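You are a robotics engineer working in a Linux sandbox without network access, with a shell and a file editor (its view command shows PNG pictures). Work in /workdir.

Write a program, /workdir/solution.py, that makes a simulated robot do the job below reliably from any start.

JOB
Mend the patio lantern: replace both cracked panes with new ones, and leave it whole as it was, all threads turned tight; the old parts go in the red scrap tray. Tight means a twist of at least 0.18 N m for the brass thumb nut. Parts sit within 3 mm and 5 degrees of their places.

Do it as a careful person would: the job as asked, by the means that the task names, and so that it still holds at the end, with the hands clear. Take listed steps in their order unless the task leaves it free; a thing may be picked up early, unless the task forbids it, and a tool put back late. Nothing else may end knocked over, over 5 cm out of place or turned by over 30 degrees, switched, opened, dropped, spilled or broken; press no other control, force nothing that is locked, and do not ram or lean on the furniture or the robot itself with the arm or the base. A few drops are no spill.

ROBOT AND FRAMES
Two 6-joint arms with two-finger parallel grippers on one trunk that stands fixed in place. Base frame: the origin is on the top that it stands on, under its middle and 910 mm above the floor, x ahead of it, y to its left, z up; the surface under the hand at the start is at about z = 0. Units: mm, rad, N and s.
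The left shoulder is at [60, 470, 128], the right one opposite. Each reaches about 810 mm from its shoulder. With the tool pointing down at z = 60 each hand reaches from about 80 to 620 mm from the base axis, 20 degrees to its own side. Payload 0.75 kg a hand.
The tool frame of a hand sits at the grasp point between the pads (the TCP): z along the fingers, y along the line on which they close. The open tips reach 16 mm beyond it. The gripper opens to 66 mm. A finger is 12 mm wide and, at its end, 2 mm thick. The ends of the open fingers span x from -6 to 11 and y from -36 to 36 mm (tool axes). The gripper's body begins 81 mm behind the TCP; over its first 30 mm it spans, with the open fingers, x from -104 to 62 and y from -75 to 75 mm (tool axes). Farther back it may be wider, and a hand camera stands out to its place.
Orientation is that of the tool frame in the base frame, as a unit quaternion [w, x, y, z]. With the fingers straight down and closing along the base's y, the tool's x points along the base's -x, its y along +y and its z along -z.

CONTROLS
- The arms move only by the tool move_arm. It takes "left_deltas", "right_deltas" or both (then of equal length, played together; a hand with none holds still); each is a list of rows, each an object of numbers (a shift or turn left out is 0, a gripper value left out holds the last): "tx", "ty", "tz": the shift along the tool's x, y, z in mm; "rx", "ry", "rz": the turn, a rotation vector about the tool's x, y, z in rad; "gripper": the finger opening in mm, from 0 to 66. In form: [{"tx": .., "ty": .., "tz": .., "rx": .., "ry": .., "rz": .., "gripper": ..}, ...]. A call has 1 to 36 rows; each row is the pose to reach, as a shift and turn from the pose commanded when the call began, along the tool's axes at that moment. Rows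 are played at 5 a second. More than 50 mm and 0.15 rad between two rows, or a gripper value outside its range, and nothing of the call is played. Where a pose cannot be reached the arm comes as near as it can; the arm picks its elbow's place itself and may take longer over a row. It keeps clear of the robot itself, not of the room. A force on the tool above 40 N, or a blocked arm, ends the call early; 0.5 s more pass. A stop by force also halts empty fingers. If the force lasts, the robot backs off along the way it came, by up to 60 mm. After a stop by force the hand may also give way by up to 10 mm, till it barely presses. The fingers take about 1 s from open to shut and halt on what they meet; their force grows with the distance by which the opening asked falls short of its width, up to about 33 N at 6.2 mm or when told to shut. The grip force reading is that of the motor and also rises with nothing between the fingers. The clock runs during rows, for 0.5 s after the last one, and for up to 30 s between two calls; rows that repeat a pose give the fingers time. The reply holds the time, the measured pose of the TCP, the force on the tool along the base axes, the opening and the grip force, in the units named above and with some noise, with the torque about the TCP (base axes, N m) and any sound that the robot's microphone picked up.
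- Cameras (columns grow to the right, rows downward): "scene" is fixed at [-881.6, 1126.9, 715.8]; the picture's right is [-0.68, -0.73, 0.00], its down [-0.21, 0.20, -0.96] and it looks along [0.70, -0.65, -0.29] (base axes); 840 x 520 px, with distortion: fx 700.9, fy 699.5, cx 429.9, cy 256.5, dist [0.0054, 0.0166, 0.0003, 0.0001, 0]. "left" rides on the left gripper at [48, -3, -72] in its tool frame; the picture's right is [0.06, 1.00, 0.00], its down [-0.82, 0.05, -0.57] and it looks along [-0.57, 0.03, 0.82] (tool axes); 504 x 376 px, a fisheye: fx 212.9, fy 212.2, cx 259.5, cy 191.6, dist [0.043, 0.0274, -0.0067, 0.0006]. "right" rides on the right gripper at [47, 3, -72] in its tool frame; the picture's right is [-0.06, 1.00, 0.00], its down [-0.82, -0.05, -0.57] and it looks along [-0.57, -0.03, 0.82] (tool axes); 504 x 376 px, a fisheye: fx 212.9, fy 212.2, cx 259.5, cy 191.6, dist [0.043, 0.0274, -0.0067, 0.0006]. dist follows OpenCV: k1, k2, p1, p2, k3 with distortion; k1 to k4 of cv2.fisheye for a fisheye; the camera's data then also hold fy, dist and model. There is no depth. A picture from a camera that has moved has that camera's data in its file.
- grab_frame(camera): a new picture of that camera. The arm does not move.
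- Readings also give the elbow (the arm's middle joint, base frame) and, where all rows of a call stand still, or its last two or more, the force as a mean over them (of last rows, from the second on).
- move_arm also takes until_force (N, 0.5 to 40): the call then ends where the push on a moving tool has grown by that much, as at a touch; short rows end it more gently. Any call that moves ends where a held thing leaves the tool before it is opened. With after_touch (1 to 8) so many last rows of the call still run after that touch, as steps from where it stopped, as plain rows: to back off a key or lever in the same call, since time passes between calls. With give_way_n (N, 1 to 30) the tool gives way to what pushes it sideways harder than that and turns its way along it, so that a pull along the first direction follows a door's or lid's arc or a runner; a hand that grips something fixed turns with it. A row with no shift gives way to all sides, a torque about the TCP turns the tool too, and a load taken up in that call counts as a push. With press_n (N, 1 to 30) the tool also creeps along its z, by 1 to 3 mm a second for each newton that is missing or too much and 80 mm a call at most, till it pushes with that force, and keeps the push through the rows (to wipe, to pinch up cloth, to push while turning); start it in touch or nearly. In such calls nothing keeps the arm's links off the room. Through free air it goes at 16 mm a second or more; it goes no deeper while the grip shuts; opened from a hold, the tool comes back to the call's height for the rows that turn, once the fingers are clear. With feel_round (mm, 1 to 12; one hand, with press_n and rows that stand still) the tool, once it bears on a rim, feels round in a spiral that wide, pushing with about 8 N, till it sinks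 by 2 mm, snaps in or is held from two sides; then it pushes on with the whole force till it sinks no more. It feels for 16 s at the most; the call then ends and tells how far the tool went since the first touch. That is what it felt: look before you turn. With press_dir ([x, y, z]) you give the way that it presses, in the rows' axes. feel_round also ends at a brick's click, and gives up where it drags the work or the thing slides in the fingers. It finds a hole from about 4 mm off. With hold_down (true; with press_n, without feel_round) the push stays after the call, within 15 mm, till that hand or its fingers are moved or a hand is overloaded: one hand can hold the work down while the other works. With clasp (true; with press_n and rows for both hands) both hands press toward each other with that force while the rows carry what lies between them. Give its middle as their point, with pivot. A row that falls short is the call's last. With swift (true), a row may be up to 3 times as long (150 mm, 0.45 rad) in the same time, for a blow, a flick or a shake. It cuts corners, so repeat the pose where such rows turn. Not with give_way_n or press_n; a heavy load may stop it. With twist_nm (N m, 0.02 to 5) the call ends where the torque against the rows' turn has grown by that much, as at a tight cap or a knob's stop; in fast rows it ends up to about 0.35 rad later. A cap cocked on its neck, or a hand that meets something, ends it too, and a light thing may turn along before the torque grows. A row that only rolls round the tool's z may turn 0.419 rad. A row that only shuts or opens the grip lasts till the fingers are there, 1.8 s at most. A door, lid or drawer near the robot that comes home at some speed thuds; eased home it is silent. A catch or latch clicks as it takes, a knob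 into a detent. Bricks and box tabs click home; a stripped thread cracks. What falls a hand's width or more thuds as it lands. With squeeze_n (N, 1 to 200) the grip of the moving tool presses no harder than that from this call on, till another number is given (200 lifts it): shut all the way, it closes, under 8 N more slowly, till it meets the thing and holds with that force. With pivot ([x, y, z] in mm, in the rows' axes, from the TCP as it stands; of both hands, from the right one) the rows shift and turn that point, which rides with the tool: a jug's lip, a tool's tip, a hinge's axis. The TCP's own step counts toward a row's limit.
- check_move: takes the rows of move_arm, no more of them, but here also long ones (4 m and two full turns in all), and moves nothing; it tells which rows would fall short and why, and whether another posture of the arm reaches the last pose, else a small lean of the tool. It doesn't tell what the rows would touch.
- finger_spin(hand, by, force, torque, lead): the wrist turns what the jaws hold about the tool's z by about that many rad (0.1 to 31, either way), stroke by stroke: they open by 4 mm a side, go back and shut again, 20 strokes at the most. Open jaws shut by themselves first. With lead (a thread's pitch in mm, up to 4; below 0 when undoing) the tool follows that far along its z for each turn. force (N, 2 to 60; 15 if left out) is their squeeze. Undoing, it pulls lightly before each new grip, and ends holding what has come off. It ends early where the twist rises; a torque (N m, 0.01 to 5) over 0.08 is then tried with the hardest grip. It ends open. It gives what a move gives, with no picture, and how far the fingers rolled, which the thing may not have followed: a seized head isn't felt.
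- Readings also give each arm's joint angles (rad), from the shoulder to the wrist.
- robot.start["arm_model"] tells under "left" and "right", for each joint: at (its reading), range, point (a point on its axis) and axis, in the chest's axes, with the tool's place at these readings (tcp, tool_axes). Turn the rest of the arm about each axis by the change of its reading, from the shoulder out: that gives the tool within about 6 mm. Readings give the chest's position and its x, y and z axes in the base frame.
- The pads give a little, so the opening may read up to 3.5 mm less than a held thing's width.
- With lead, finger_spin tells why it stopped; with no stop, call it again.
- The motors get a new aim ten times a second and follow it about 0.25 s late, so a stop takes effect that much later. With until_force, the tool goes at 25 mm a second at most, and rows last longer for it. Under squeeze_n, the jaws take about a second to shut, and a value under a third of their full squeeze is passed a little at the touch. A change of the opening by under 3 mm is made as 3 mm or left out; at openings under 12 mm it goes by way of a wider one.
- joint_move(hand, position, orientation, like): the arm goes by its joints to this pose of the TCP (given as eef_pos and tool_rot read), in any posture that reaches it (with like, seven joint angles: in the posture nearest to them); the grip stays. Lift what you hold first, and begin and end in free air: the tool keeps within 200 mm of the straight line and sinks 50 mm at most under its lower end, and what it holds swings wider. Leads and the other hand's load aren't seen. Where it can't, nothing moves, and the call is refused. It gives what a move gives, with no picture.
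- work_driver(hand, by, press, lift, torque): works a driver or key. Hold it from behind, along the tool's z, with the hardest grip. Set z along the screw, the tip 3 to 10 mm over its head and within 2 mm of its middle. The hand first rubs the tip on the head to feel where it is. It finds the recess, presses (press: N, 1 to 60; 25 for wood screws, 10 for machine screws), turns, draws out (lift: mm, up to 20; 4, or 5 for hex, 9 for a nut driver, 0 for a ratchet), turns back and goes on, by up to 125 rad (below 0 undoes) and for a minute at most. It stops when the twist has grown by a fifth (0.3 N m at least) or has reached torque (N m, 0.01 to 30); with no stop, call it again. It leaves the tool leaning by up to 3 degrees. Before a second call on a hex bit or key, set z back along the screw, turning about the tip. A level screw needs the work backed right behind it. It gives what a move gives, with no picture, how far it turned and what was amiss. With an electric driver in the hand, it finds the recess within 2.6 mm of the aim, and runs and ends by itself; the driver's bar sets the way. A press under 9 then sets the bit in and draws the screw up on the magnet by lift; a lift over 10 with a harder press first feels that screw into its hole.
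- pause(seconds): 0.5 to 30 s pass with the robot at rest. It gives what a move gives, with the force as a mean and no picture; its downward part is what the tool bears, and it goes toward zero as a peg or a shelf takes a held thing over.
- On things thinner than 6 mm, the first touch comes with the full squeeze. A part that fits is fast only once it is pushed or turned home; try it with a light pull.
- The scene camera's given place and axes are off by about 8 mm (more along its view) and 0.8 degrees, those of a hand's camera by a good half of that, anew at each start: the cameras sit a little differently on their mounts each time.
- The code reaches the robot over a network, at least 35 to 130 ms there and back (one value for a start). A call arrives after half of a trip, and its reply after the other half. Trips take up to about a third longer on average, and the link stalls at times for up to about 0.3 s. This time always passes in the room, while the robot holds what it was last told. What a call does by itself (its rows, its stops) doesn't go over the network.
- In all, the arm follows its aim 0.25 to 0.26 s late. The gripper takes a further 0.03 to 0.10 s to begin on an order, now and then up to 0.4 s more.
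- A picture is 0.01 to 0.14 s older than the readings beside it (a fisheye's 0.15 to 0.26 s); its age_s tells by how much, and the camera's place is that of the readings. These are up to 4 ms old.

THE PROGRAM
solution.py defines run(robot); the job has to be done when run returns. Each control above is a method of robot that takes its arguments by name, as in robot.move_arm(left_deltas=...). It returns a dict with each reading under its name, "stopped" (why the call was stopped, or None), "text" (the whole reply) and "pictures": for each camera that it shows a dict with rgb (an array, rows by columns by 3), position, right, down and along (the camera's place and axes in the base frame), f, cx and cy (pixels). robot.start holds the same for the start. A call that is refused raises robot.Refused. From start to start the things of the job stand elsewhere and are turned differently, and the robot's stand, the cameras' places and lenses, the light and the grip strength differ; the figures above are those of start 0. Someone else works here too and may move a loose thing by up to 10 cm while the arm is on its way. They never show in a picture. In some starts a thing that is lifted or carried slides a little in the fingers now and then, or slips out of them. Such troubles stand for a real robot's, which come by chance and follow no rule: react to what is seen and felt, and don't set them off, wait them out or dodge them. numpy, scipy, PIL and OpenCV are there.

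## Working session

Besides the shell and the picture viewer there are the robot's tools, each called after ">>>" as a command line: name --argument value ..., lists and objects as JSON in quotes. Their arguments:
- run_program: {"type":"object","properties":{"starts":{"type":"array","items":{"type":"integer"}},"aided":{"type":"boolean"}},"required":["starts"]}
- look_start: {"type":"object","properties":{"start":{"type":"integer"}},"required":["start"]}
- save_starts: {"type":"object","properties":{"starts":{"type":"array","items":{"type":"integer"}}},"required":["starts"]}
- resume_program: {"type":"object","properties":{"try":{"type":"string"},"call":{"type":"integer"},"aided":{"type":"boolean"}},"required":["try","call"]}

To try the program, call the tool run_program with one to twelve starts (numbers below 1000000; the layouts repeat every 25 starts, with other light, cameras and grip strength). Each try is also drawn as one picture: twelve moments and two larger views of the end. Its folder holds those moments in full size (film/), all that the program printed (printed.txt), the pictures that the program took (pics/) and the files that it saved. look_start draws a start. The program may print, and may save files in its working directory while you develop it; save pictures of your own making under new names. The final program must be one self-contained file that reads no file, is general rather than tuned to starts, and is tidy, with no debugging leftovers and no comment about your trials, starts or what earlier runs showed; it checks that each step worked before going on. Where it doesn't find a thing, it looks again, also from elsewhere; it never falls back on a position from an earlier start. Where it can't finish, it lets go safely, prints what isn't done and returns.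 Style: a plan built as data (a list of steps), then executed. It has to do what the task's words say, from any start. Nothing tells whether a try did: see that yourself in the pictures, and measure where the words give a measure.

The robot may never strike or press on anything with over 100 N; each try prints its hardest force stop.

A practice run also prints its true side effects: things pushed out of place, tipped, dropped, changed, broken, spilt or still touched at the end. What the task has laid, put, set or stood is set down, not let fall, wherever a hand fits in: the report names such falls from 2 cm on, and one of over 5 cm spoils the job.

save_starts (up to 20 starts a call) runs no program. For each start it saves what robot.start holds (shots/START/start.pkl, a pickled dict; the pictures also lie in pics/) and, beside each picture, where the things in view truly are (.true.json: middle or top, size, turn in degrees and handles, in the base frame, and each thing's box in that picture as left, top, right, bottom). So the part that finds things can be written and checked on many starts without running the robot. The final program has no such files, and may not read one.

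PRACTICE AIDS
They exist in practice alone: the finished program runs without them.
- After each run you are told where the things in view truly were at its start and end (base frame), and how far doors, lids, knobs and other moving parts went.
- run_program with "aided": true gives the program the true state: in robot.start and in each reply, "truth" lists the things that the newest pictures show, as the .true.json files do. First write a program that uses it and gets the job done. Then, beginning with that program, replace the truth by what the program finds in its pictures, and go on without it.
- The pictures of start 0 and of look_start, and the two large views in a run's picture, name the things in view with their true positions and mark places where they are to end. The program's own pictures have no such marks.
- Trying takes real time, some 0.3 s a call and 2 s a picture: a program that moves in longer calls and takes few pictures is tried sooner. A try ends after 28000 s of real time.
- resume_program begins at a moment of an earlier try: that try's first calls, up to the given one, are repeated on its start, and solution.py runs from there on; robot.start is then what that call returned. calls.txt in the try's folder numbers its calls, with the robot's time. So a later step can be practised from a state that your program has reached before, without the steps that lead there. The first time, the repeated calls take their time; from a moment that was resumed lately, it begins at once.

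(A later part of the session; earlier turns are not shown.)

View /workdir/runs/050_start133/film.png

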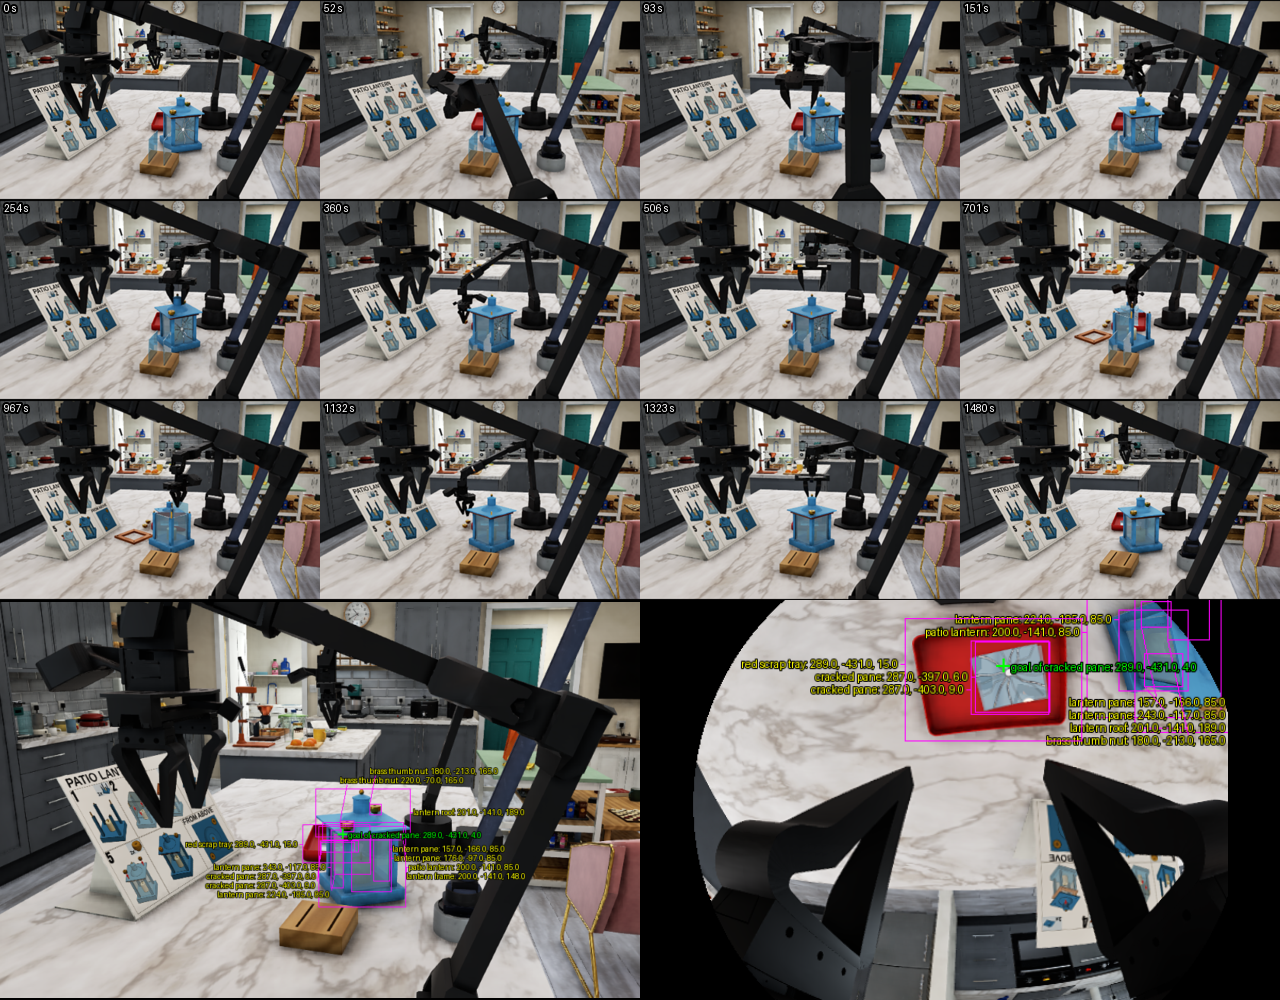

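```bash
cd /workdir && cat src/a_geometry.py src/d_arm.py
```

```text
"""Mend the patio lantern: open it, swap the two cracked panes, close it and tighten its nuts.

Things are found by fitting solid models to the hand cameras' pictures, which also calibrate the arms. Each grasp
follows a fresh look, and each part is felt into its place. PLAN, near the end, lists the steps.
Lengths are in mm, angles in rad, forces in N; poses are 4 x 4 matrices.
"""
from collections import namedtuple
from itertools import chain, islice, product

import cv2
import numpy as np
from scipy import ndimage
from scipy.spatial.transform import Rotation


# --------------------------------------------------------------------- geometry

X, Y, Z = np.eye(3)
DEG = np.pi / 180


def unit(v):
    v = np.asarray(v, float)
    return v / np.maximum(np.linalg.norm(v, axis=-1, keepdims=True), 1e-12)


def wrap(angle, period=2 * np.pi):
    return (angle + period / 2) % period - period / 2


def pose(at=(0, 0, 0), turn=(0, 0, 0)):
    """A 4 x 4 pose from a position and a rotation vector or matrix."""
    turn = np.asarray(turn, float)
    T = np.eye(4)
    T[:3, :3] = turn if turn.ndim == 2 else cv2.Rodrigues(turn)[0]
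    T[:3, 3] = at
    return T


def shift(x=0.0, y=0.0, z=0.0):
    return pose((x, y, z))


def about(axis, angle):
    return pose(turn=np.asarray(axis) * angle)


def around(point, axis, angle):
    """A turn about an axis through a point."""
    return pose(point) @ about(axis, angle) @ pose(-np.asarray(point))


def inv(T):
    return pose(-T[:3, :3].T @ T[:3, 3], T[:3, :3].T)


def carry(T, points):
    return np.asarray(points, float) @ T[:3, :3].T + T[:3, 3]


def rotvec(T):
    return Rotation.from_matrix(T[:3, :3]).as_rotvec()


def twist(T):
    return np.r_[T[:3, 3], rotvec(T)]


def untwist(v):
    return pose(v[:3], v[3:])


def yaw_of(T):
    return np.arctan2(T[1, 0] - T[0, 1], T[0, 0] + T[1, 1])


def tilt_of(T):
    return np.arccos(np.clip(T[2, 2], -1, 1))


def flat(x, y, z, yaw):
    return pose((x, y, z), Z * yaw)


def levelled(T, focus):
    """The upright pose that keeps one point of a body where it is."""
    turn = about(Z, yaw_of(T))
    return pose(carry(T, focus) - carry(turn, focus)) @ turn


def apart(A, B, point=(0, 0, 0)):
    return np.linalg.norm(carry(A, point) - carry(B, point))


DOWN = about(Y, np.pi)


# ------------------------------------------------------------------- kinematics

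SIDE = {"left": -1, "right": 1}
UPPER_ARM, ELBOW_OFFSET, FOREARM, HAND = 305.9, 0.196, 300.0, 200.0


def shoulder(side):
    return np.array([60.0, -470.0 * SIDE[side], 128.0])


def links(side, q):
    """The frames after each joint; the last one is the tool."""
    frames = [pose(shoulder(side), Z * q[0])]
    frames.append(frames[-1] @ about(Y, q[1]))
    elbow = UPPER_ARM * np.array([np.sin(ELBOW_OFFSET), 0, np.cos(ELBOW_OFFSET)])
    frames.append(frames[-1] @ pose(elbow, Y * q[2]))
    frames.append(frames[-1] @ about(Z, q[3]))
    frames.append(frames[-1] @ pose(Z * FOREARM, Y * q[4]))
    frames.append(frames[-1] @ pose(Z * HAND, Z * q[5]))
    return frames


def forward(side, q):
    return links(side, q)[-1]


def screws(side, q, point):
    """For each joint, how a point of the hand shifts and turns with it."""
    frames = np.array(links(side, q))
    axes = frames[np.arange(6), :3, [2, 1, 1, 2, 1, 2]]
    return np.c_[np.cross(axes, point - frames[:, :3, 3]), axes]


def backward(side, T):
    """Joint angles for a tool pose (elbow up, wrist bent down), or None out of reach."""
    wrist = T[:3, 3] - HAND * T[:3, 2] - shoulder(side)
    span = np.linalg.norm(wrist)
    bend = (span ** 2 - UPPER_ARM ** 2 - FOREARM ** 2) / (2 * UPPER_ARM * FOREARM)
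    if abs(bend) >= 1:
        return None
    bend = np.arccos(bend)
    waist = np.arctan2(wrist[1], wrist[0])
    upper = (np.arctan2(np.hypot(*wrist[:2]), wrist[2])
             - np.arctan2(FOREARM * np.sin(bend), UPPER_ARM + FOREARM * np.cos(bend)))
    R = (about(Z, waist) @ about(Y, upper + bend))[:3, :3].T @ T[:3, :3]
    return np.array([waist, upper - ELBOW_OFFSET, bend + ELBOW_OFFSET, np.arctan2(R[1, 2], R[0, 2]),
                     np.arccos(np.clip(R[2, 2], -1, 1)), np.arctan2(R[2, 1], -R[2, 0])])


def read_joints(side, reply):
    q = np.delete(np.array(reply[side + "_joint angles"], float), 2)
    return q * [SIDE[side], 1, 1, SIDE[side], 1, SIDE[side]]


def read_pose(side, reply):
    w, x, y, z = reply[side + "_tool_rot"]
    return pose(reply[side + "_eef_pos"], Rotation.from_quat([x, y, z, w]).as_matrix())


# ------------------------------------------------------------------ arm control

STIFFNESS = np.array([130.0, 400.0, 250.0, 65.0, 90.0, 8.0])
JOINT_LOW = np.array([-1.12, -1.2, 0.42, -2.0, 0.30, -2.90])
JOINT_HIGH = np.array([1.315, 1.15, 2.70, 2.0, 2.16, 2.90])
WAIST_END = 1.342
ROW_KEYS = ("tx", "ty", "tz", "rx", "ry", "rz")


class Trouble(Exception):
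    """A step did not work out."""


class Slip(Trouble):
    """A held thing has left the fingers; it was last at this pose."""

    def __init__(self, name, T):
        super().__init__(f"the {name} has slipped out of the fingers")
        self.name, self.pose = name, T


def droop(q):
    """How far the soft joints sag under gravity, and the dead band that friction gives them."""
    upper, fore = np.sin(q[1] + ELBOW_OFFSET), np.sin(q[1] + q[2])
    sag = np.array([0, 0.0175 * upper + 0.014 * fore, 0.0066 * fore, 0, 0, 0])
    return sag, np.array([0.0021, 0.0084 * upper + 0.0156 * fore, 0.0087, 0.0032, 0.0047, 0.0024])


class Arm:
    """One arm. Poses are true ones: the readings corrected by the calibrated joint offsets."""

    def __init__(self, robot, side):
        self.robot, self.side, self.reply = robot, side, robot.start
        self.offsets, self.mount, self.bias = np.zeros(6), MOUNT[side], np.zeros(6)
        self.load = self.view = None
        self.guess_command()

    def call(self, control, **arguments):
        self.reply = getattr(self.robot, control)(**arguments)
        if self.load and self.opening < PARTS[self.load.name].widths[0]:
            load, self.load = self.load, None
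            self.guess_command()
            raise Slip(load.name, self.tool @ load.pose)
        return self.reply

    def reading(self, name):
        return np.array(self.reply[f"{self.side}_{name}"], float)

    @property
    def joints(self):
        coarse = read_joints(self.side, self.reply)
        fine = backward(self.side, read_pose(self.side, self.reply))
        if fine is None or np.abs(wrap(fine - coarse)).max() > 0.012:
            return coarse
        return coarse + wrap(fine - coarse)

    @property
    def tool(self):
        return forward(self.side, self.joints + self.offsets)

    @property
    def opening(self):
        return float(self.reading("opening"))

    @property
    def bearing(self):
        """The upward force on the tool, taken from shoulder and elbow so that their friction shows little."""
        levers = screws(self.side, self.joints, links(self.side, self.joints)[4][:3, 3])[1:3, :3]
        return levers[:, 2] @ levers @ self.reading("contact_force") / (levers[:, 2] @ levers[:, 2])

    def solve(self, T, margin=0.0):
        """The joint readings at a tool pose, or None. An arm that has got past a limit may move on from there."""
        q = backward(self.side, T)
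        if q is None:
            return None
        q = q - self.offsets
        wanted, now = np.array([q, read_joints(self.side, self.reply)]) * [SIDE[self.side], 1, 1, 1, 1, 1]
        room = margin * np.array([1, 2, 5, 2, 1, 2])
        low, high = np.minimum(JOINT_LOW, now - 0.006) + room, np.maximum(JOINT_HIGH, now + 0.006) - room
        return q if np.all((low < wanted) & (wanted < high)) else None

    def need(self, T):
        q = self.solve(T)
        if q is None:
            raise Trouble(f"the {self.side} arm can't reach {np.round(T[:3, 3])}")
        return q

    def raised(self, T, rise):
        """A pose above T, leaning toward the shoulder about its lowest point as far as the reach needs."""
        foot = carry(T, Z * (self.load.hang if self.load else 0.0))
        axis = unit(np.cross(Z, shoulder(self.side) - foot))
        poses = (shift(z=rise) @ around(foot, axis, lean) @ T for lean in np.arange(0, 0.9, 0.03))
        return next((P for P in poses if self.reaches(P)), None)

    def above(self, T, rise):
        P = self.raised(T, rise)
        if P is None:
            raise Trouble(f"the {self.side} arm can't get above {np.round(T[:3, 3])}")
        return P

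    def reaches(self, T):
        q = self.solve(T)
        return q is not None and q[2] > JOINT_LOW[2] + 0.08

    def guess_command(self):
        """Rows count from the commanded pose; after a stop it is only known roughly."""
        self.command = forward(self.side, self.joints - droop(self.joints)[0] - self.bias)
        self.aim, self.anchored = self.tool, False

    def anchor(self):
        """Command the present pose in absolute terms, so that the commanded pose is known again."""
        self.bias = np.zeros(6)
        T = forward(self.side, self.joints - droop(self.joints)[0])
        x, y, z, w = map(float, Rotation.from_matrix(T[:3, :3]).as_quat())
        self.call("joint_move", hand=self.side, position=T[:3, 3].tolist(), orientation=[w, x, y, z],
                  like=self.reading("joint angles").tolist())
        self.command, self.anchored = T, True

    def play(self, commands, gripper=None, **options):
        """Send joint-space commands as rows."""
        poses, last = [], self.command
        for q in commands:
            T = forward(self.side, [SIDE[self.side] * min(SIDE[self.side] * q[0], WAIST_END), *q[1:]])
            step = twist(inv(last) @ T)
            count = int(max(np.linalg.norm(step[:3]) / 48, np.linalg.norm(step[3:]) / 0.145)) + 1
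            poses += [last @ untwist(step * (i + 1) / count) for i in range(count)]
            last = T
        while poses:
            rows = []
            for T in poses[:36]:
                step = twist(inv(self.command) @ T)
                if rows and np.linalg.norm(step[3:]) > 2.8:
                    break
                rows.append(dict(zip(ROW_KEYS, map(float, step))))
                if gripper is not None:
                    rows[-1]["gripper"] = float(gripper)
            reply = self.call("move_arm", **{self.side + "_deltas": rows}, **options)
            self.command, poses = poses[len(rows) - 1], poses[len(rows):]
            if reply["stopped"] or "out of reach" in reply["text"]:
                self.guess_command()
                raise Trouble(f"the {self.side} arm was stopped on its way")

    def follow(self, path, gripper=None, push=(0, 0, 0), lead=1.0, relax=True, start=None, **options):
        """Go through joint readings, leading each joint by its sag, its friction and the wanted push."""
        path = np.array(path)
        moves = np.diff(np.vstack([self.joints if start is None else start, path]), axis=0)
        ways = np.clip(moves * len(path) / (0.15 * np.abs(moves).sum(axis=0) + 0.0015), -1, 1)
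        commands, weight = [], PARTS[self.load.name].weight if self.load else 0.0
        for q, way, force in zip(path, ways, np.broadcast_to(push, (len(path), 3))):
            sag, friction = droop(q)
            levers = screws(self.side, q, forward(self.side, q)[:3, 3])[:, :3] / 1000
            rest = q - sag - self.bias + levers @ (force + Z * weight) / STIFFNESS
            commands.append(rest + lead * friction * way)
        if relax:
            commands += [commands[-1], commands[-1], rest]
        self.aim, self.bias = forward(self.side, path[-1] + self.offsets), 0.6 * self.bias
        self.play(commands, gripper, **options)

    def swing(self, route, gripper=None):
        """A free move through these joint readings, slowing down at each of them."""
        if not self.anchored:
            self.anchor()
        path = []
        for first, last in zip([self.joints, *route], route):
            points = [forward(self.side, q)[:3, 3] for q in np.linspace(first, last, 6)]
            way, turn = np.linalg.norm(np.diff(points, axis=0), axis=1).sum(), np.abs(last - first)
            count = int(max(way / 34, (turn[0] + turn[5]) / 0.13, turn.max() / 0.10)) + 2
            share = np.arange(0 if path else 1, count + 1) / count
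            share = 0.5 * share + 0.25 * (1 - np.cos(np.pi * share))
            path.extend(first + share[:, None] * (last - first))
        self.follow(path, gripper)

    def straight(self, first, last, step):
        turn, way = rotvec(last @ inv(first)), last[:3, 3] - first[:3, 3]
        count = int(max(np.linalg.norm(way), 250 * np.linalg.norm(turn)) / step) + 1
        return [self.need(pose(first[:3, 3] + way * s, (pose(turn=turn * s) @ first)[:3, :3]))
                for s in np.arange(1, count + 1) / count]

    def line(self, T, step=12.0, **options):
        """A straight move of the tool; step is the way in mm per row."""
        self.follow(self.straight(self.tool, T, step), **options)

    def settle(self, T, tolerance=0.8):
        """Correct in free air until the tool is at its place, asking less with each try; returns the miss."""
        goal = self.need(T)
        for attempt in range(9):
            miss = np.linalg.norm((self.tool - T)[:3, 3] * [1, 1, 0.5])
            skew = np.linalg.norm(rotvec(inv(T) @ self.tool))
            if attempt == 8 or max(miss / tolerance, skew / 0.012) < 1 + attempt / 4:
                return miss
            error = self.joints - goal
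            self.bias = self.bias + np.sign(error) * np.maximum(np.abs(error) - 0.002, 0) * (0.5 if attempt else 0.3)
            self.follow([goal])

    def steering(self, point, moves):
        """The turns of waist and wrist, which stick least, that shift a point of the tool by (x, y, yaw) moves."""
        used = [0, 4, 5]
        gain = screws(self.side, self.joints + self.offsets, carry(self.tool, point))[used][:, [0, 1, 5]]
        return np.asarray(moves) @ np.linalg.inv(gain) @ np.eye(6)[used]

    def jiggle(self, point, moves):
        """Shift a point of the tool about with waist and wrist alone, so that the push stays."""
        base, turns = backward(self.side, self.command), self.steering(point, moves)
        ways = np.clip(np.diff(turns, axis=0, prepend=0 * turns[:1]) / 0.0003, -1, 1)
        self.play([*(base + turns + droop(base)[1] * ways), base + turns[-1]])

    def roll(self, angle, step=0.4, **options):
        """Turn the tool about its own axis."""
        count = int(abs(angle) / step) + 1
        rows = [{"rz": float(angle * min(i + 1, count) / count)} for i in range(count + 1)]
        self.call("move_arm", **{self.side + "_deltas": rows}, **options)
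        self.command = self.command @ about(Z, angle)
        if self.reply["stopped"]:
            self.guess_command()
        return not self.reply["stopped"]

    def grip(self, opening, squeeze=200):
        row = {"gripper": float(opening)}
        self.call("move_arm", **{self.side + "_deltas": [row, row]}, squeeze_n=squeeze)
        return self.opening

    def look(self):
        self.call("pause", seconds=0.5)
        view = View(self.robot.grab_frame(camera=self.side)["pictures"][self.side])
        view.arm, view.joints, view.opening, view.pose = self, self.joints, self.opening, self.tool @ self.mount
        view.load, self.view = self.load, view
        return view
```

```bash
cd /workdir && cat src/e_world.py src/g_handling.py src/k_plan.py src/l_run.py
```

```text
# ------------------------------------------------------------------------ world

FINGER_BALLS = np.array([(3, 1, 9, 5), (1, 4, -6, 9), (0, 8, -26, 16), (0, 14, -50, 24)], float)
HAND_BALLS = np.array([(x, y, -96, 15) for x in np.linspace(-89, 47, 5) for y in np.linspace(-60, 60, 5)]
                      + [(50, 0, -80, 24), (-89, -14, -124, 24), (-89, 14, -124, 24), (0, 0, -150, 50),
                         (0, 0, -200, 45)])
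FIXTURES = [(shift(-30, 0, 0), (45, 45, 0, 300)), (shift(10, 480, 0), (125, 115, 0, 90)),
            (shift(10, -480, 0), (125, 115, 0, 90))]
TABLE = (np.eye(4), (2000, 2000, -50, 0))
UNSEEN = (np.eye(4), (2000, 2000, 0, 235))
UNDER_EAVES = (74, 74, 0, 153)
WORK_AREA = np.array([(-20, -830), (600, 830)])
LEDGES = {157.0: "lantern", 34.0: "block", TRAY_FLOOR: "tray"}

Load = namedtuple("Load", "name pose balls hang")
Sighting = namedtuple("Sighting", "view name stay fit focus")


def as_load(name, T):
    """A thing in the hand, at pose T in the tool frame."""
    points = carry(T, [(x * half_x, y * half_y, z) for half_x, half_y, bottom, top in KINDS[name].hull
                       for x, y, z in product((-1, -0.5, 0, 0.5, 1), (-1, 0, 1), (bottom, (bottom + top) / 2, top))])
    return Load(name, T, np.c_[points, np.full(len(points), 2.0)], points[:, 2].max())


def box_gap(points, T, hull):
    """Signed distance of points from a box (half widths, bottom, top) at pose T."""
    half_x, half_y, bottom, top = hull
    out = np.abs(carry(inv(T), points) - (0, 0, (bottom + top) / 2)) - (half_x, half_y, (top - bottom) / 2)
    return np.linalg.norm(np.maximum(out, 0), axis=-1) + np.minimum(out.max(axis=-1), 0)


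def arm_balls(arm, q, opening):
    """Balls (x, y, z, radius) that cover forearm, hand and load."""
    frames = links(arm.side, q + arm.offsets)
    finger = FINGER_BALLS + (0, opening / 2, 0, 0)
    local = np.vstack([finger, finger * (1, -1, 1, 1), HAND_BALLS] + ([arm.load.balls] if arm.load else []))
    forearm = np.linspace(frames[2][:3, 3], frames[4][:3, 3], 5)
    return np.vstack([np.c_[carry(frames[-1], local[:, :3]), local[:, 3]], np.c_[forearm, np.full(5, 40.0)]])


class World:
    """The two arms and what is known about the things on the table."""

    def __init__(self, robot):
        self.robot = robot
        self.arms = [Arm(robot, side) for side in SIDE]
        self.poses = {}
        self.mounted = dict.fromkeys(SEATS, 0.0)
        self.stocked = {0, 1}
        self.cracked, self.empty, self.fallen = set(), set(), set()
        self.sightings = []
        self.worker = self.home = None
        self.surveyed = False

    def other(self, arm):
        return self.arms[arm is self.arms[0]]

    def seat(self, name):
        """A mounted part's pose in the lantern: a nut that isn't run down stands higher."""
        return shift(z=self.mounted.get(name, 0.0)) @ SEATS[name]

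    def placed(self):
        """The poses of all things that aren't in a hand, the mounted parts included."""
        if "lantern" not in self.poses:
            return self.poses
        return {**self.poses, **{part: self.poses["lantern"] @ self.seat(part) for part in self.mounted}}

    def solids(self, name):
        solids = KINDS[name].solids(np.zeros(3))
        if name == "lantern":
            if "roof" in self.mounted:
                solids = [solids[0], Box("blue", (-60, -60, 28), (60, 60, 153), traced=False)]
            else:
                corners = [carry(W, [(-43, -1.5, 0), (43, 1.5, PANE_HEIGHT)])
                           for k, W in enumerate(WINDOWS) if k not in self.empty]
                solids += [Box("glass", ends.min(axis=0), ends.max(axis=0), traced=False) for ends in corners]
            for part in self.mounted:
                if part != "frame" or "roof" not in self.mounted:
                    solids += KINDS[part].solids(self.seat(part)[:3, 3])
        if name == "block":
            solids += [Box("glass", SLOTS[k][:3, 3] + (-PANE_HALF, -5, 26), SLOTS[k][:3, 3] + (PANE_HALF, 5, 113),
                           traced=False) for k in self.stocked]
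        return solids

    def others(self, view, *names):
        """The bodies that may hide a thing in a view."""
        bodies = [(name, inv(view.pose) @ T) for name, T in self.poses.items()]
        if view.load:
            bodies.append((view.load.name, inv(view.arm.mount) @ view.load.pose))
        return [(T, self.solids(name)) for name, T in bodies if name not in names]

    def obstacles(self, skip=()):
        """Boxes to keep clear of, the table first. Nothing is known of the far side beyond the loose parts."""
        far = max([520.0] + [T[0, 3] for name, T in self.poses.items() if name in PARTS]) + 25
        boxes = [TABLE, *FIXTURES, (shift(far + 200), (200, 900, 0, 280))]
        if not {"lantern", "block", "tray"} <= set(self.poses):
            boxes.append(UNSEEN)
        elif "roof" in self.mounted and "lantern" not in skip:
            boxes.append((self.poses["lantern"], UNDER_EAVES))
        return boxes + [(T, hull) for name, T in self.placed().items() if name not in skip for hull in KINDS[name].hull]

    def tray_rims(self):
        return [(self.poses["tray"] @ shift(*(way * middle)), (*half, 0, 30)) for way in (1, -1)
                for middle, half in ((118.5 * X, (1.5, 85)), (83.5 * Y, (120, 1.5)))]

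    def studs(self):
        return [(self.poses["lantern"] @ shift(way * STUD, way * STUD), (3, 3, 0, STUD_TIP)) for way in (1, -1)]

    def level(self, point):
        """The height of the surface on which a nut would rest at this place."""
        return next((top for top, name in LEDGES.items()
                     if np.all(np.abs(carry(inv(self.poses[name]), point)[:2]) < KINDS[name].hull[0][:2])), 0.0)

    def gaps(self, arm, postures, opening=None, obstacles=None):
        """How much room the arm has in each posture."""
        balls = np.array([arm_balls(arm, q, arm.opening if opening is None else opening) for q in postures])
        centres = balls[..., :3]
        gaps = [box_gap(centres, T, hull) for T, hull in obstacles or self.obstacles()]
        other = self.other(arm)
        theirs = arm_balls(other, other.joints, other.opening)
        gaps.append((np.linalg.norm(centres[:, :, None] - theirs[:, :3], axis=-1) - theirs[:, 3]).min(axis=-1))
        return (np.min(gaps, axis=0) - balls[..., 3]).min(axis=1)

    def handiest(self, arm, options, opening, obstacles, costs=None, room=4.0, inertia=0.1):
        """Of several series of tool poses, the index of the most convenient one that the arm can go through."""
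        ranked = []
        for index, poses in enumerate(options):
            postures = [arm.solve(T, 0.008) for T in poses]
            if all(q is not None for q in postures) and np.ptp(postures, axis=0).max() < 2.5:
                way, wrist = np.linalg.norm(postures[0] - arm.joints), np.abs(postures[0][3:] - (0, 1.5, 0)).max()
                waist = max(max(SIDE[arm.side] * q[0] for q in postures) - 1.26, 0)
                cost = inertia * way + 0.3 * wrist + 20 * waist + (costs[index] if costs else 0)
                ranked.append((cost, index, postures))
        return next((index for _, index, postures in sorted(ranked)
                     if self.gaps(arm, postures, opening, obstacles).min() > room), None)

    def routes(self, arm, T):
        """Ways to a tool pose as series of postures, the low and short ones first."""
        def column(foot, rise):
            poses = (arm.raised(foot, height) for height in np.linspace(0, rise, int(rise / 110) + 2)[1:])
            return [arm.need(P) for P in poses if P is not None]

        last, level = arm.need(T), np.clip(abs(T[2, 3] - arm.tool[2, 3]), 20, 260)
        ends = [(column(arm.tool, rise), column(T, rise)[::-1]) for rise in sorted((level, 45, 100, 170, 230))]
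        hubs = [np.array([q[0], -0.15, 1.25, 0.0, 2.04, q[5]]) for q in (arm.joints, last)]
        ways = [[]] + [way for up, over in ends for way in (up, over, up + over)]
        ways.sort(key=lambda way: max(forward(arm.side, q)[2, 3] for q in [arm.joints, *way, last]) // 20)
        return [way + [last] for way in ways + [up + hubs + over for up, over in ends]]

    def travel(self, arm, T, gripper=None):
        """Take the hand to a pose by the first route that keeps clear of everything."""
        opening, room = max(arm.opening, gripper or 0), PARTS[arm.load.name].room if arm.load else 25
        best = None
        for route in self.routes(arm, T):
            stops = [arm.joints, *route]
            postures = np.vstack([np.linspace(a, b, 14) for a, b in zip(stops, stops[1:])])
            gaps = self.gaps(arm, postures, opening)
            points = np.array([forward(arm.side, q)[:3, 3] for q in postures])
            near_ends = [gaps[end] + 0.25 * np.linalg.norm(points - points[end], axis=1) for end in (0, -1)]
            spare = (gaps - np.minimum(np.min(near_ends, axis=0), room)).min()
            if best is None or spare > best[0] + 3:
                best = spare, route
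            if best[0] > -4:
                break
        if best[0] < -20:
            raise Trouble(f"the {arm.side} arm has no free way to {np.round(T[:3, 3])}")
        arm.swing(best[1], gripper)

    def rest(self, arm):
        """Draw an arm back to its own side."""
        if abs(arm.tool[1, 3]) < 400 or arm.tool[2, 3] < 300:
            self.travel(arm, pose(shoulder(arm.side) + (250, 0, 210)) @ DOWN)


# --------------------------------------------------------------------- handling

SPAN = 593.0
TOUCH = 5.0
LEAN = 40.5 * DEG
PADS = Z * 5.5


def shortfall(arm, places, height, spare=0.0):
    """How far places (x + iy) lie outside the room in which an arm holds its tool upright at some height."""
    x, y, z = shoulder(arm.side)
    offset = places - complex(x, y)
    reach = np.sqrt(SPAN ** 2 - (height + HAND - z) ** 2)
    beyond = SIDE[arm.side] * (np.angle(offset) - arm.offsets[0]) - JOINT_HIGH[0] + 0.012
    return np.hypot(np.maximum(np.abs(offset) - reach + spare, 0), np.maximum(beyond * np.abs(offset) + spare, 0))


def lean_of(T):
    return tilt_of(T @ DOWN)


def with_roll(arm, T, roll):
    """The same tool pose but for the reading of the last joint."""
    q = backward(arm.side, T)
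    return T if q is None else T @ about(Z, roll + arm.offsets[5] - q[5])


def facing(arm, T, point):
    """The same tool pose, rolled so that the hand's camera stands out toward a point."""
    x, y, _ = carry(inv(T), point)
    q = backward(arm.side, T @ about(Z, np.arctan2(y, x)))
    return T if q is None else with_roll(arm, T, np.clip(q[5], -2.4, 2.4))


def hover(world, arm, name, target, rise, opening=None, focus=(0, 0, 0)):
    """Stay over a thing until a look finds it where it was aimed at; target gives the tool pose from the thing's."""
    for attempt in range(5):
        T = target(world.poses[name])
        if T is None:
            raise Trouble(f"the {arm.side} hand can't get at the {name}")
        grasp, over = inv(world.poses[name]) @ T, arm.above(T, rise)
        world.travel(arm, over, opening)
        if locate(world, arm, name, focus) < 9 and (attempt or apart(arm.tool, over) < 20):
            if apart(arm.tool, over) > 20:
                world.travel(arm, over, opening)
            return world.poses[name] @ grasp
    raise Trouble(f"the {name} doesn't stay in one place")


def approach(world, arm, name, target, rise, opening, focus=(0, 0, 0)):
    """Bring the open fingers round a thing; returns the tool pose."""
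    T = hover(world, arm, name, target, rise, opening, focus)
    over = arm.above(T, 0.7 * rise)
    arm.follow(arm.straight(arm.tool, over, 5) + arm.straight(over, T, 6))
    miss = arm.tool[:3, 3] - T[:3, 3]
    if np.linalg.norm([*miss[:2], max(miss[2], 0)]) > 6 or arm.settle(T) > 3:
        raise Trouble(f"the fingers don't get round the {name}")
    return T


def shut_on(arm, name, squeeze=200):
    least, most = PARTS[name].widths
    if not least < arm.grip(0, squeeze) < most:
        raise Trouble(f"the fingers have missed the {name}")


def seize(arm, name, T):
    """Take hold of a part that stands at T."""
    shut_on(arm, name)
    arm.load = as_load(name, inv(arm.tool) @ T)


def lift(arm, rise, slow=12):
    """Go up, gently at first."""
    T = arm.tool
    over = arm.above(T, slow)
    arm.follow(arm.straight(T, over, 3) + arm.straight(over, arm.above(T, rise), 9))


def let_go(arm, rise=45, opening=None):
    """Take the push off a load that has been set down, open the fingers and go up."""
    load, arm.load = arm.load, None
    arm.follow([arm.joints], lead=0, relax=False)
    arm.grip(opening or PARTS[load.name].opening)
    lift(arm, rise, min(rise, 30))


def measure_load(world, view):
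    """Renew where a part sits in the hand, in which it may have slid; False if it can't be made out."""
    arm, load, fits = view.arm, view.load, []
    focus = inv(load.pose)[:3, 3] * (1, 1, 0.5)
    for x, z in product((0, 6, -6, 12, -12), (0, 6)):
        fits.append(fit(view, inv(arm.mount) @ shift(x, 0, z) @ load.pose, world.solids(load.name),
                        (3, 3, 3, 0.04, 0.04, 0.04), focus))
        if fits[-1].quality > 0.85:
            break
    found = max(fits, key=lambda found: found.quality)
    if good(found, 14):
        arm.load = as_load(load.name, arm.mount @ found.pose)
    return good(found, 14)


def descend(arm, goal, point=(0, 0, 0), stride=1.6, steer=False, touch=TOUCH):
    """Go down by strides until a point of the tool is at its height in the goal; False if the load bears before.

    With steer, the point is kept right over its goal until it is about to touch."""
    height, last = carry(goal, point)[2], arm.aim
    goal = shift(z=min(carry(last, point)[2] - height, 0)) @ goal
    stops, first, trim = arm.straight(last, goal, stride), arm.need(last), np.zeros(6)
    for count, q in enumerate(stops + [arm.need(shift(z=-1.4 * k) @ goal) for k in range(1, 5)], 1):
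        at = carry(arm.tool, point)
        if steer and at[2] > height + 5:
            trim += 0.7 * arm.steering(point, [*(carry(goal, point) - at)[:2], yaw_of(goal @ inv(arm.tool))])
        arm.follow(np.linspace(first, q + trim, 3 + int(stride / 6))[1:], relax=False, start=first)
        first = q + trim
        if arm.bearing > touch:
            return False
        if (steer or count >= len(stops)) and carry(arm.tool, point)[2] < height + 0.8:
            return True
    return False


def touch_down(arm, T, early=14.0, late=10.0):
    """Lower a load onto what lies under it, which it meets at about T."""
    if not descend(arm, shift(z=early) @ T, stride=12):
        raise Trouble(f"the {arm.load.name} meets something too early")
    if descend(arm, shift(z=-late) @ T) or arm.bearing < TOUCH:
        raise Trouble(f"nothing bears the {arm.load.name}")


def spiral(radius):
    angles = np.sqrt(np.linspace(0, 1, int(2.2 * radius ** 2) + 6)) * 2 * np.pi * radius / 1.5
    radii = radius * angles / angles[-1]
    moves = np.c_[radii * np.cos(angles), radii * np.sin(angles), 0 * angles]
    return np.vstack([moves, np.linspace(moves[-1], (0, 0, 0), 4)[1:]])


def sweep(direction, width):
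    return np.outer(np.interp(np.linspace(0, 4, int(6 * width) + 1), range(5), (0, width, 0, -width, 0)), direction)


def sink(arm, goal, point, searches, steer=False):
    """Lower a load by one stage and feel about where it is held up; returns the sideways shift that let it pass."""
    if descend(arm, goal, point, steer=steer):
        return np.eye(4)
    for moves in searches:
        arm.jiggle(point, moves)
        at, wanted = carry(arm.tool, point), carry(goal, point)
        slip = shift(*(at - wanted)[:2]) @ around(wanted, Z, yaw_of(arm.tool @ inv(goal)))
        if arm.bearing < TOUCH and descend(arm, slip @ goal, point):
            return slip
    return None


def bare_places(world, arm, name, obstacles):
    """Places on the table for a part, best first: near the lantern, and with room to take it up again."""
    radius, seat = np.hypot(*KINDS[name].hull[0][:2]), world.poses["lantern"] @ SEATS.get(name, np.eye(4))
    places = np.array([complex(x, y) for x, y in product(range(120, 541, 10), range(-780, 781, 10))])
    points = np.c_[places.real, places.imag, np.zeros(len(places))]
    gaps = np.array([box_gap(points, T, (*hull[:2], -500, 500)) for T, hull in obstacles])
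    room, headroom = gaps.min(axis=0), gaps[[T[2, 3] + hull[3] > 80 for T, hull in obstacles]].min(axis=0)
    from_shoulder = np.abs(places - complex(*shoulder(arm.side)[:2]))
    cost = (0.5 * np.abs(places - complex(*seat[:2, 3])) + 2 * shortfall(world.worker, places, 50, 50)
            + 2 * np.maximum(radius + 35 - room, 0) + 4 * np.maximum(160 - headroom, 0))
    usable = (shortfall(arm, places, 150, 0.6 * radius) == 0) & (from_shoulder > 200 + 0.6 * radius)
    usable &= (room > 0.7 * radius + 15) & (np.abs(places.imag) + radius < WORK_AREA[1, 1])
    return points[usable][np.argsort(cost[usable])]


def setting_down(load):
    """The tool poses that stand a load over the origin and that take it up again.

    A nut that is held askew is laid as near upright as the hand can lean, to be taken anew from the other side."""
    if KINDS[load.name] is not NUT:
        return [inv(load.pose)] + [PANE_GRASP] * (load.name == "pane")
    tools = (nut_lie(tilt * DEG) @ about(Z, spin * DEG) @ inv(load.pose)
             for tilt, spin in product((0, 10, 45, 55, 90, 100, 180), range(0, 360, 45)))
    T = next((T for T in tools if lean_of(T) < LEAN + 2 * DEG and abs(T[2, 1]) < 0.3), inv(load.pose))
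    return [T, T @ around(PADS, Y, -2 * np.arcsin(T[2, 0]))]


def free_place(world, arm):
    """A tool pose that sets the load on the table; a nut leaves the best places to roof and frame."""
    name, obstacles, tools = arm.load.name, world.obstacles()[1:], setting_down(arm.load)
    for large in ("roof", "frame"):
        if KINDS[name] is NUT and large in world.mounted:
            spots = bare_places(world, arm, large, obstacles)
            obstacles += [(pose(spot), (85, 85, 0, 20)) for spot in spots[:1]]
    for spot in bare_places(world, arm, name, obstacles)[::3]:
        options = [[flat(*spot, yaw * DEG) @ T for T in tools] for yaw in range(0, 360, 30)]
        index = world.handiest(arm, options, PARTS[name].opening, obstacles, room=15, inertia=0.6)
        if index is not None:
            return options[index][0]
    raise Trouble("there is no free place on the table")


# ------------------------------------------------------------------------- plan

def clear_hands(world):
    for arm in world.arms:
        world.rest(arm)


Step = namedtuple("Step", "words action arguments")
PLAN = [Step("survey the table", survey, ()),
        Step("find the cracked panes", find_cracks, ()),
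        Step("walk the lantern within reach", walk_within_reach, ()),
        Step("take off the first nut", unscrew, ("first nut",)),
        Step("take off the second nut", unscrew, ("second nut",)),
        Step("take off the roof", lift_off, ("roof",)),
        Step("take off the frame", lift_off, ("frame",)),
        Step("scrap the first cracked pane", scrap_pane, (1,)),
        Step("scrap the second cracked pane", scrap_pane, (2,)),
        Step("fit the first new pane", fit_pane, (1,)),
        Step("fit the second new pane", fit_pane, (2,)),
        Step("put back the frame", put_back, ("frame",)),
        Step("put back the roof", put_back, ("roof",)),
        Step("put back the first nut", put_back, ("first nut",)),
        Step("tighten the first nut", tighten, ("first nut",)),
        Step("put back the second nut", put_back, ("second nut",)),
        Step("tighten the second nut", tighten, ("second nut",)),
        Step("walk the lantern home", walk_home, ()),
        Step("clear the hands", clear_hands, ())]


def back_off(world):
    """After a trouble, get both hands into free air."""
    for arm in world.arms:
        if not arm.anchored:
            arm.anchor()
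        if world.gaps(arm, [arm.joints])[0] < 15 and not arm.load:
            arm.grip(min(arm.opening + 14, 66))
        for _ in range(3):
            if world.gaps(arm, [arm.joints])[0] < 15:
                lift(arm, 45, 30)


def look_round(world):
    """Look at all things anew, since one that is in the way may have been moved."""
    for name in list(world.poses):
        arm = min(world.arms, key=lambda arm: apart(world.poses[name], pose(shoulder(arm.side))))
        world.rest(world.other(arm))
        locate(world, arm, name, here=False)
    clear_hands(world)


def perform(world, step):
    """Try a step until it has worked; False if it won't."""
    for attempt in range(6):
        try:
            if attempt:
                back_off(world)
                gather_fallen(world)
            if attempt == 3:
                look_round(world)
            step.action(world, *step.arguments)
            return True
        except (Trouble, world.robot.Refused) as trouble:
            print(f"{step.words}: {trouble}")
            if isinstance(trouble, Slip) and trouble.name == "pane":
                note_pane_fall(world, trouble.pose)
            elif isinstance(trouble, Slip):
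                note_fall(world, trouble.name, trouble.pose)
    return False


def put_away(world):
    """Set down whatever the hands still hold: a pane in the tray, a part on the table."""
    for arm in world.arms:
        if arm.load and arm.load.name == "pane":
            if tray_laying(world, arm, 2) is None:
                hand_over(world, arm)
                arm = world.other(arm)
            lay_in_tray(world, arm, 2)
    if any(arm.load for arm in world.arms):
        park(world)


def run(robot):
    world = World(robot)
    for number, step in enumerate(PLAN):
        if not perform(world, step):
            for action in (back_off, put_away, clear_hands):
                perform(world, Step("let go safely", action, ()))
            print("Not done: " + "; ".join(later.words for later in PLAN[number:]) + ".")
            return
    print("The lantern is mended.")
```

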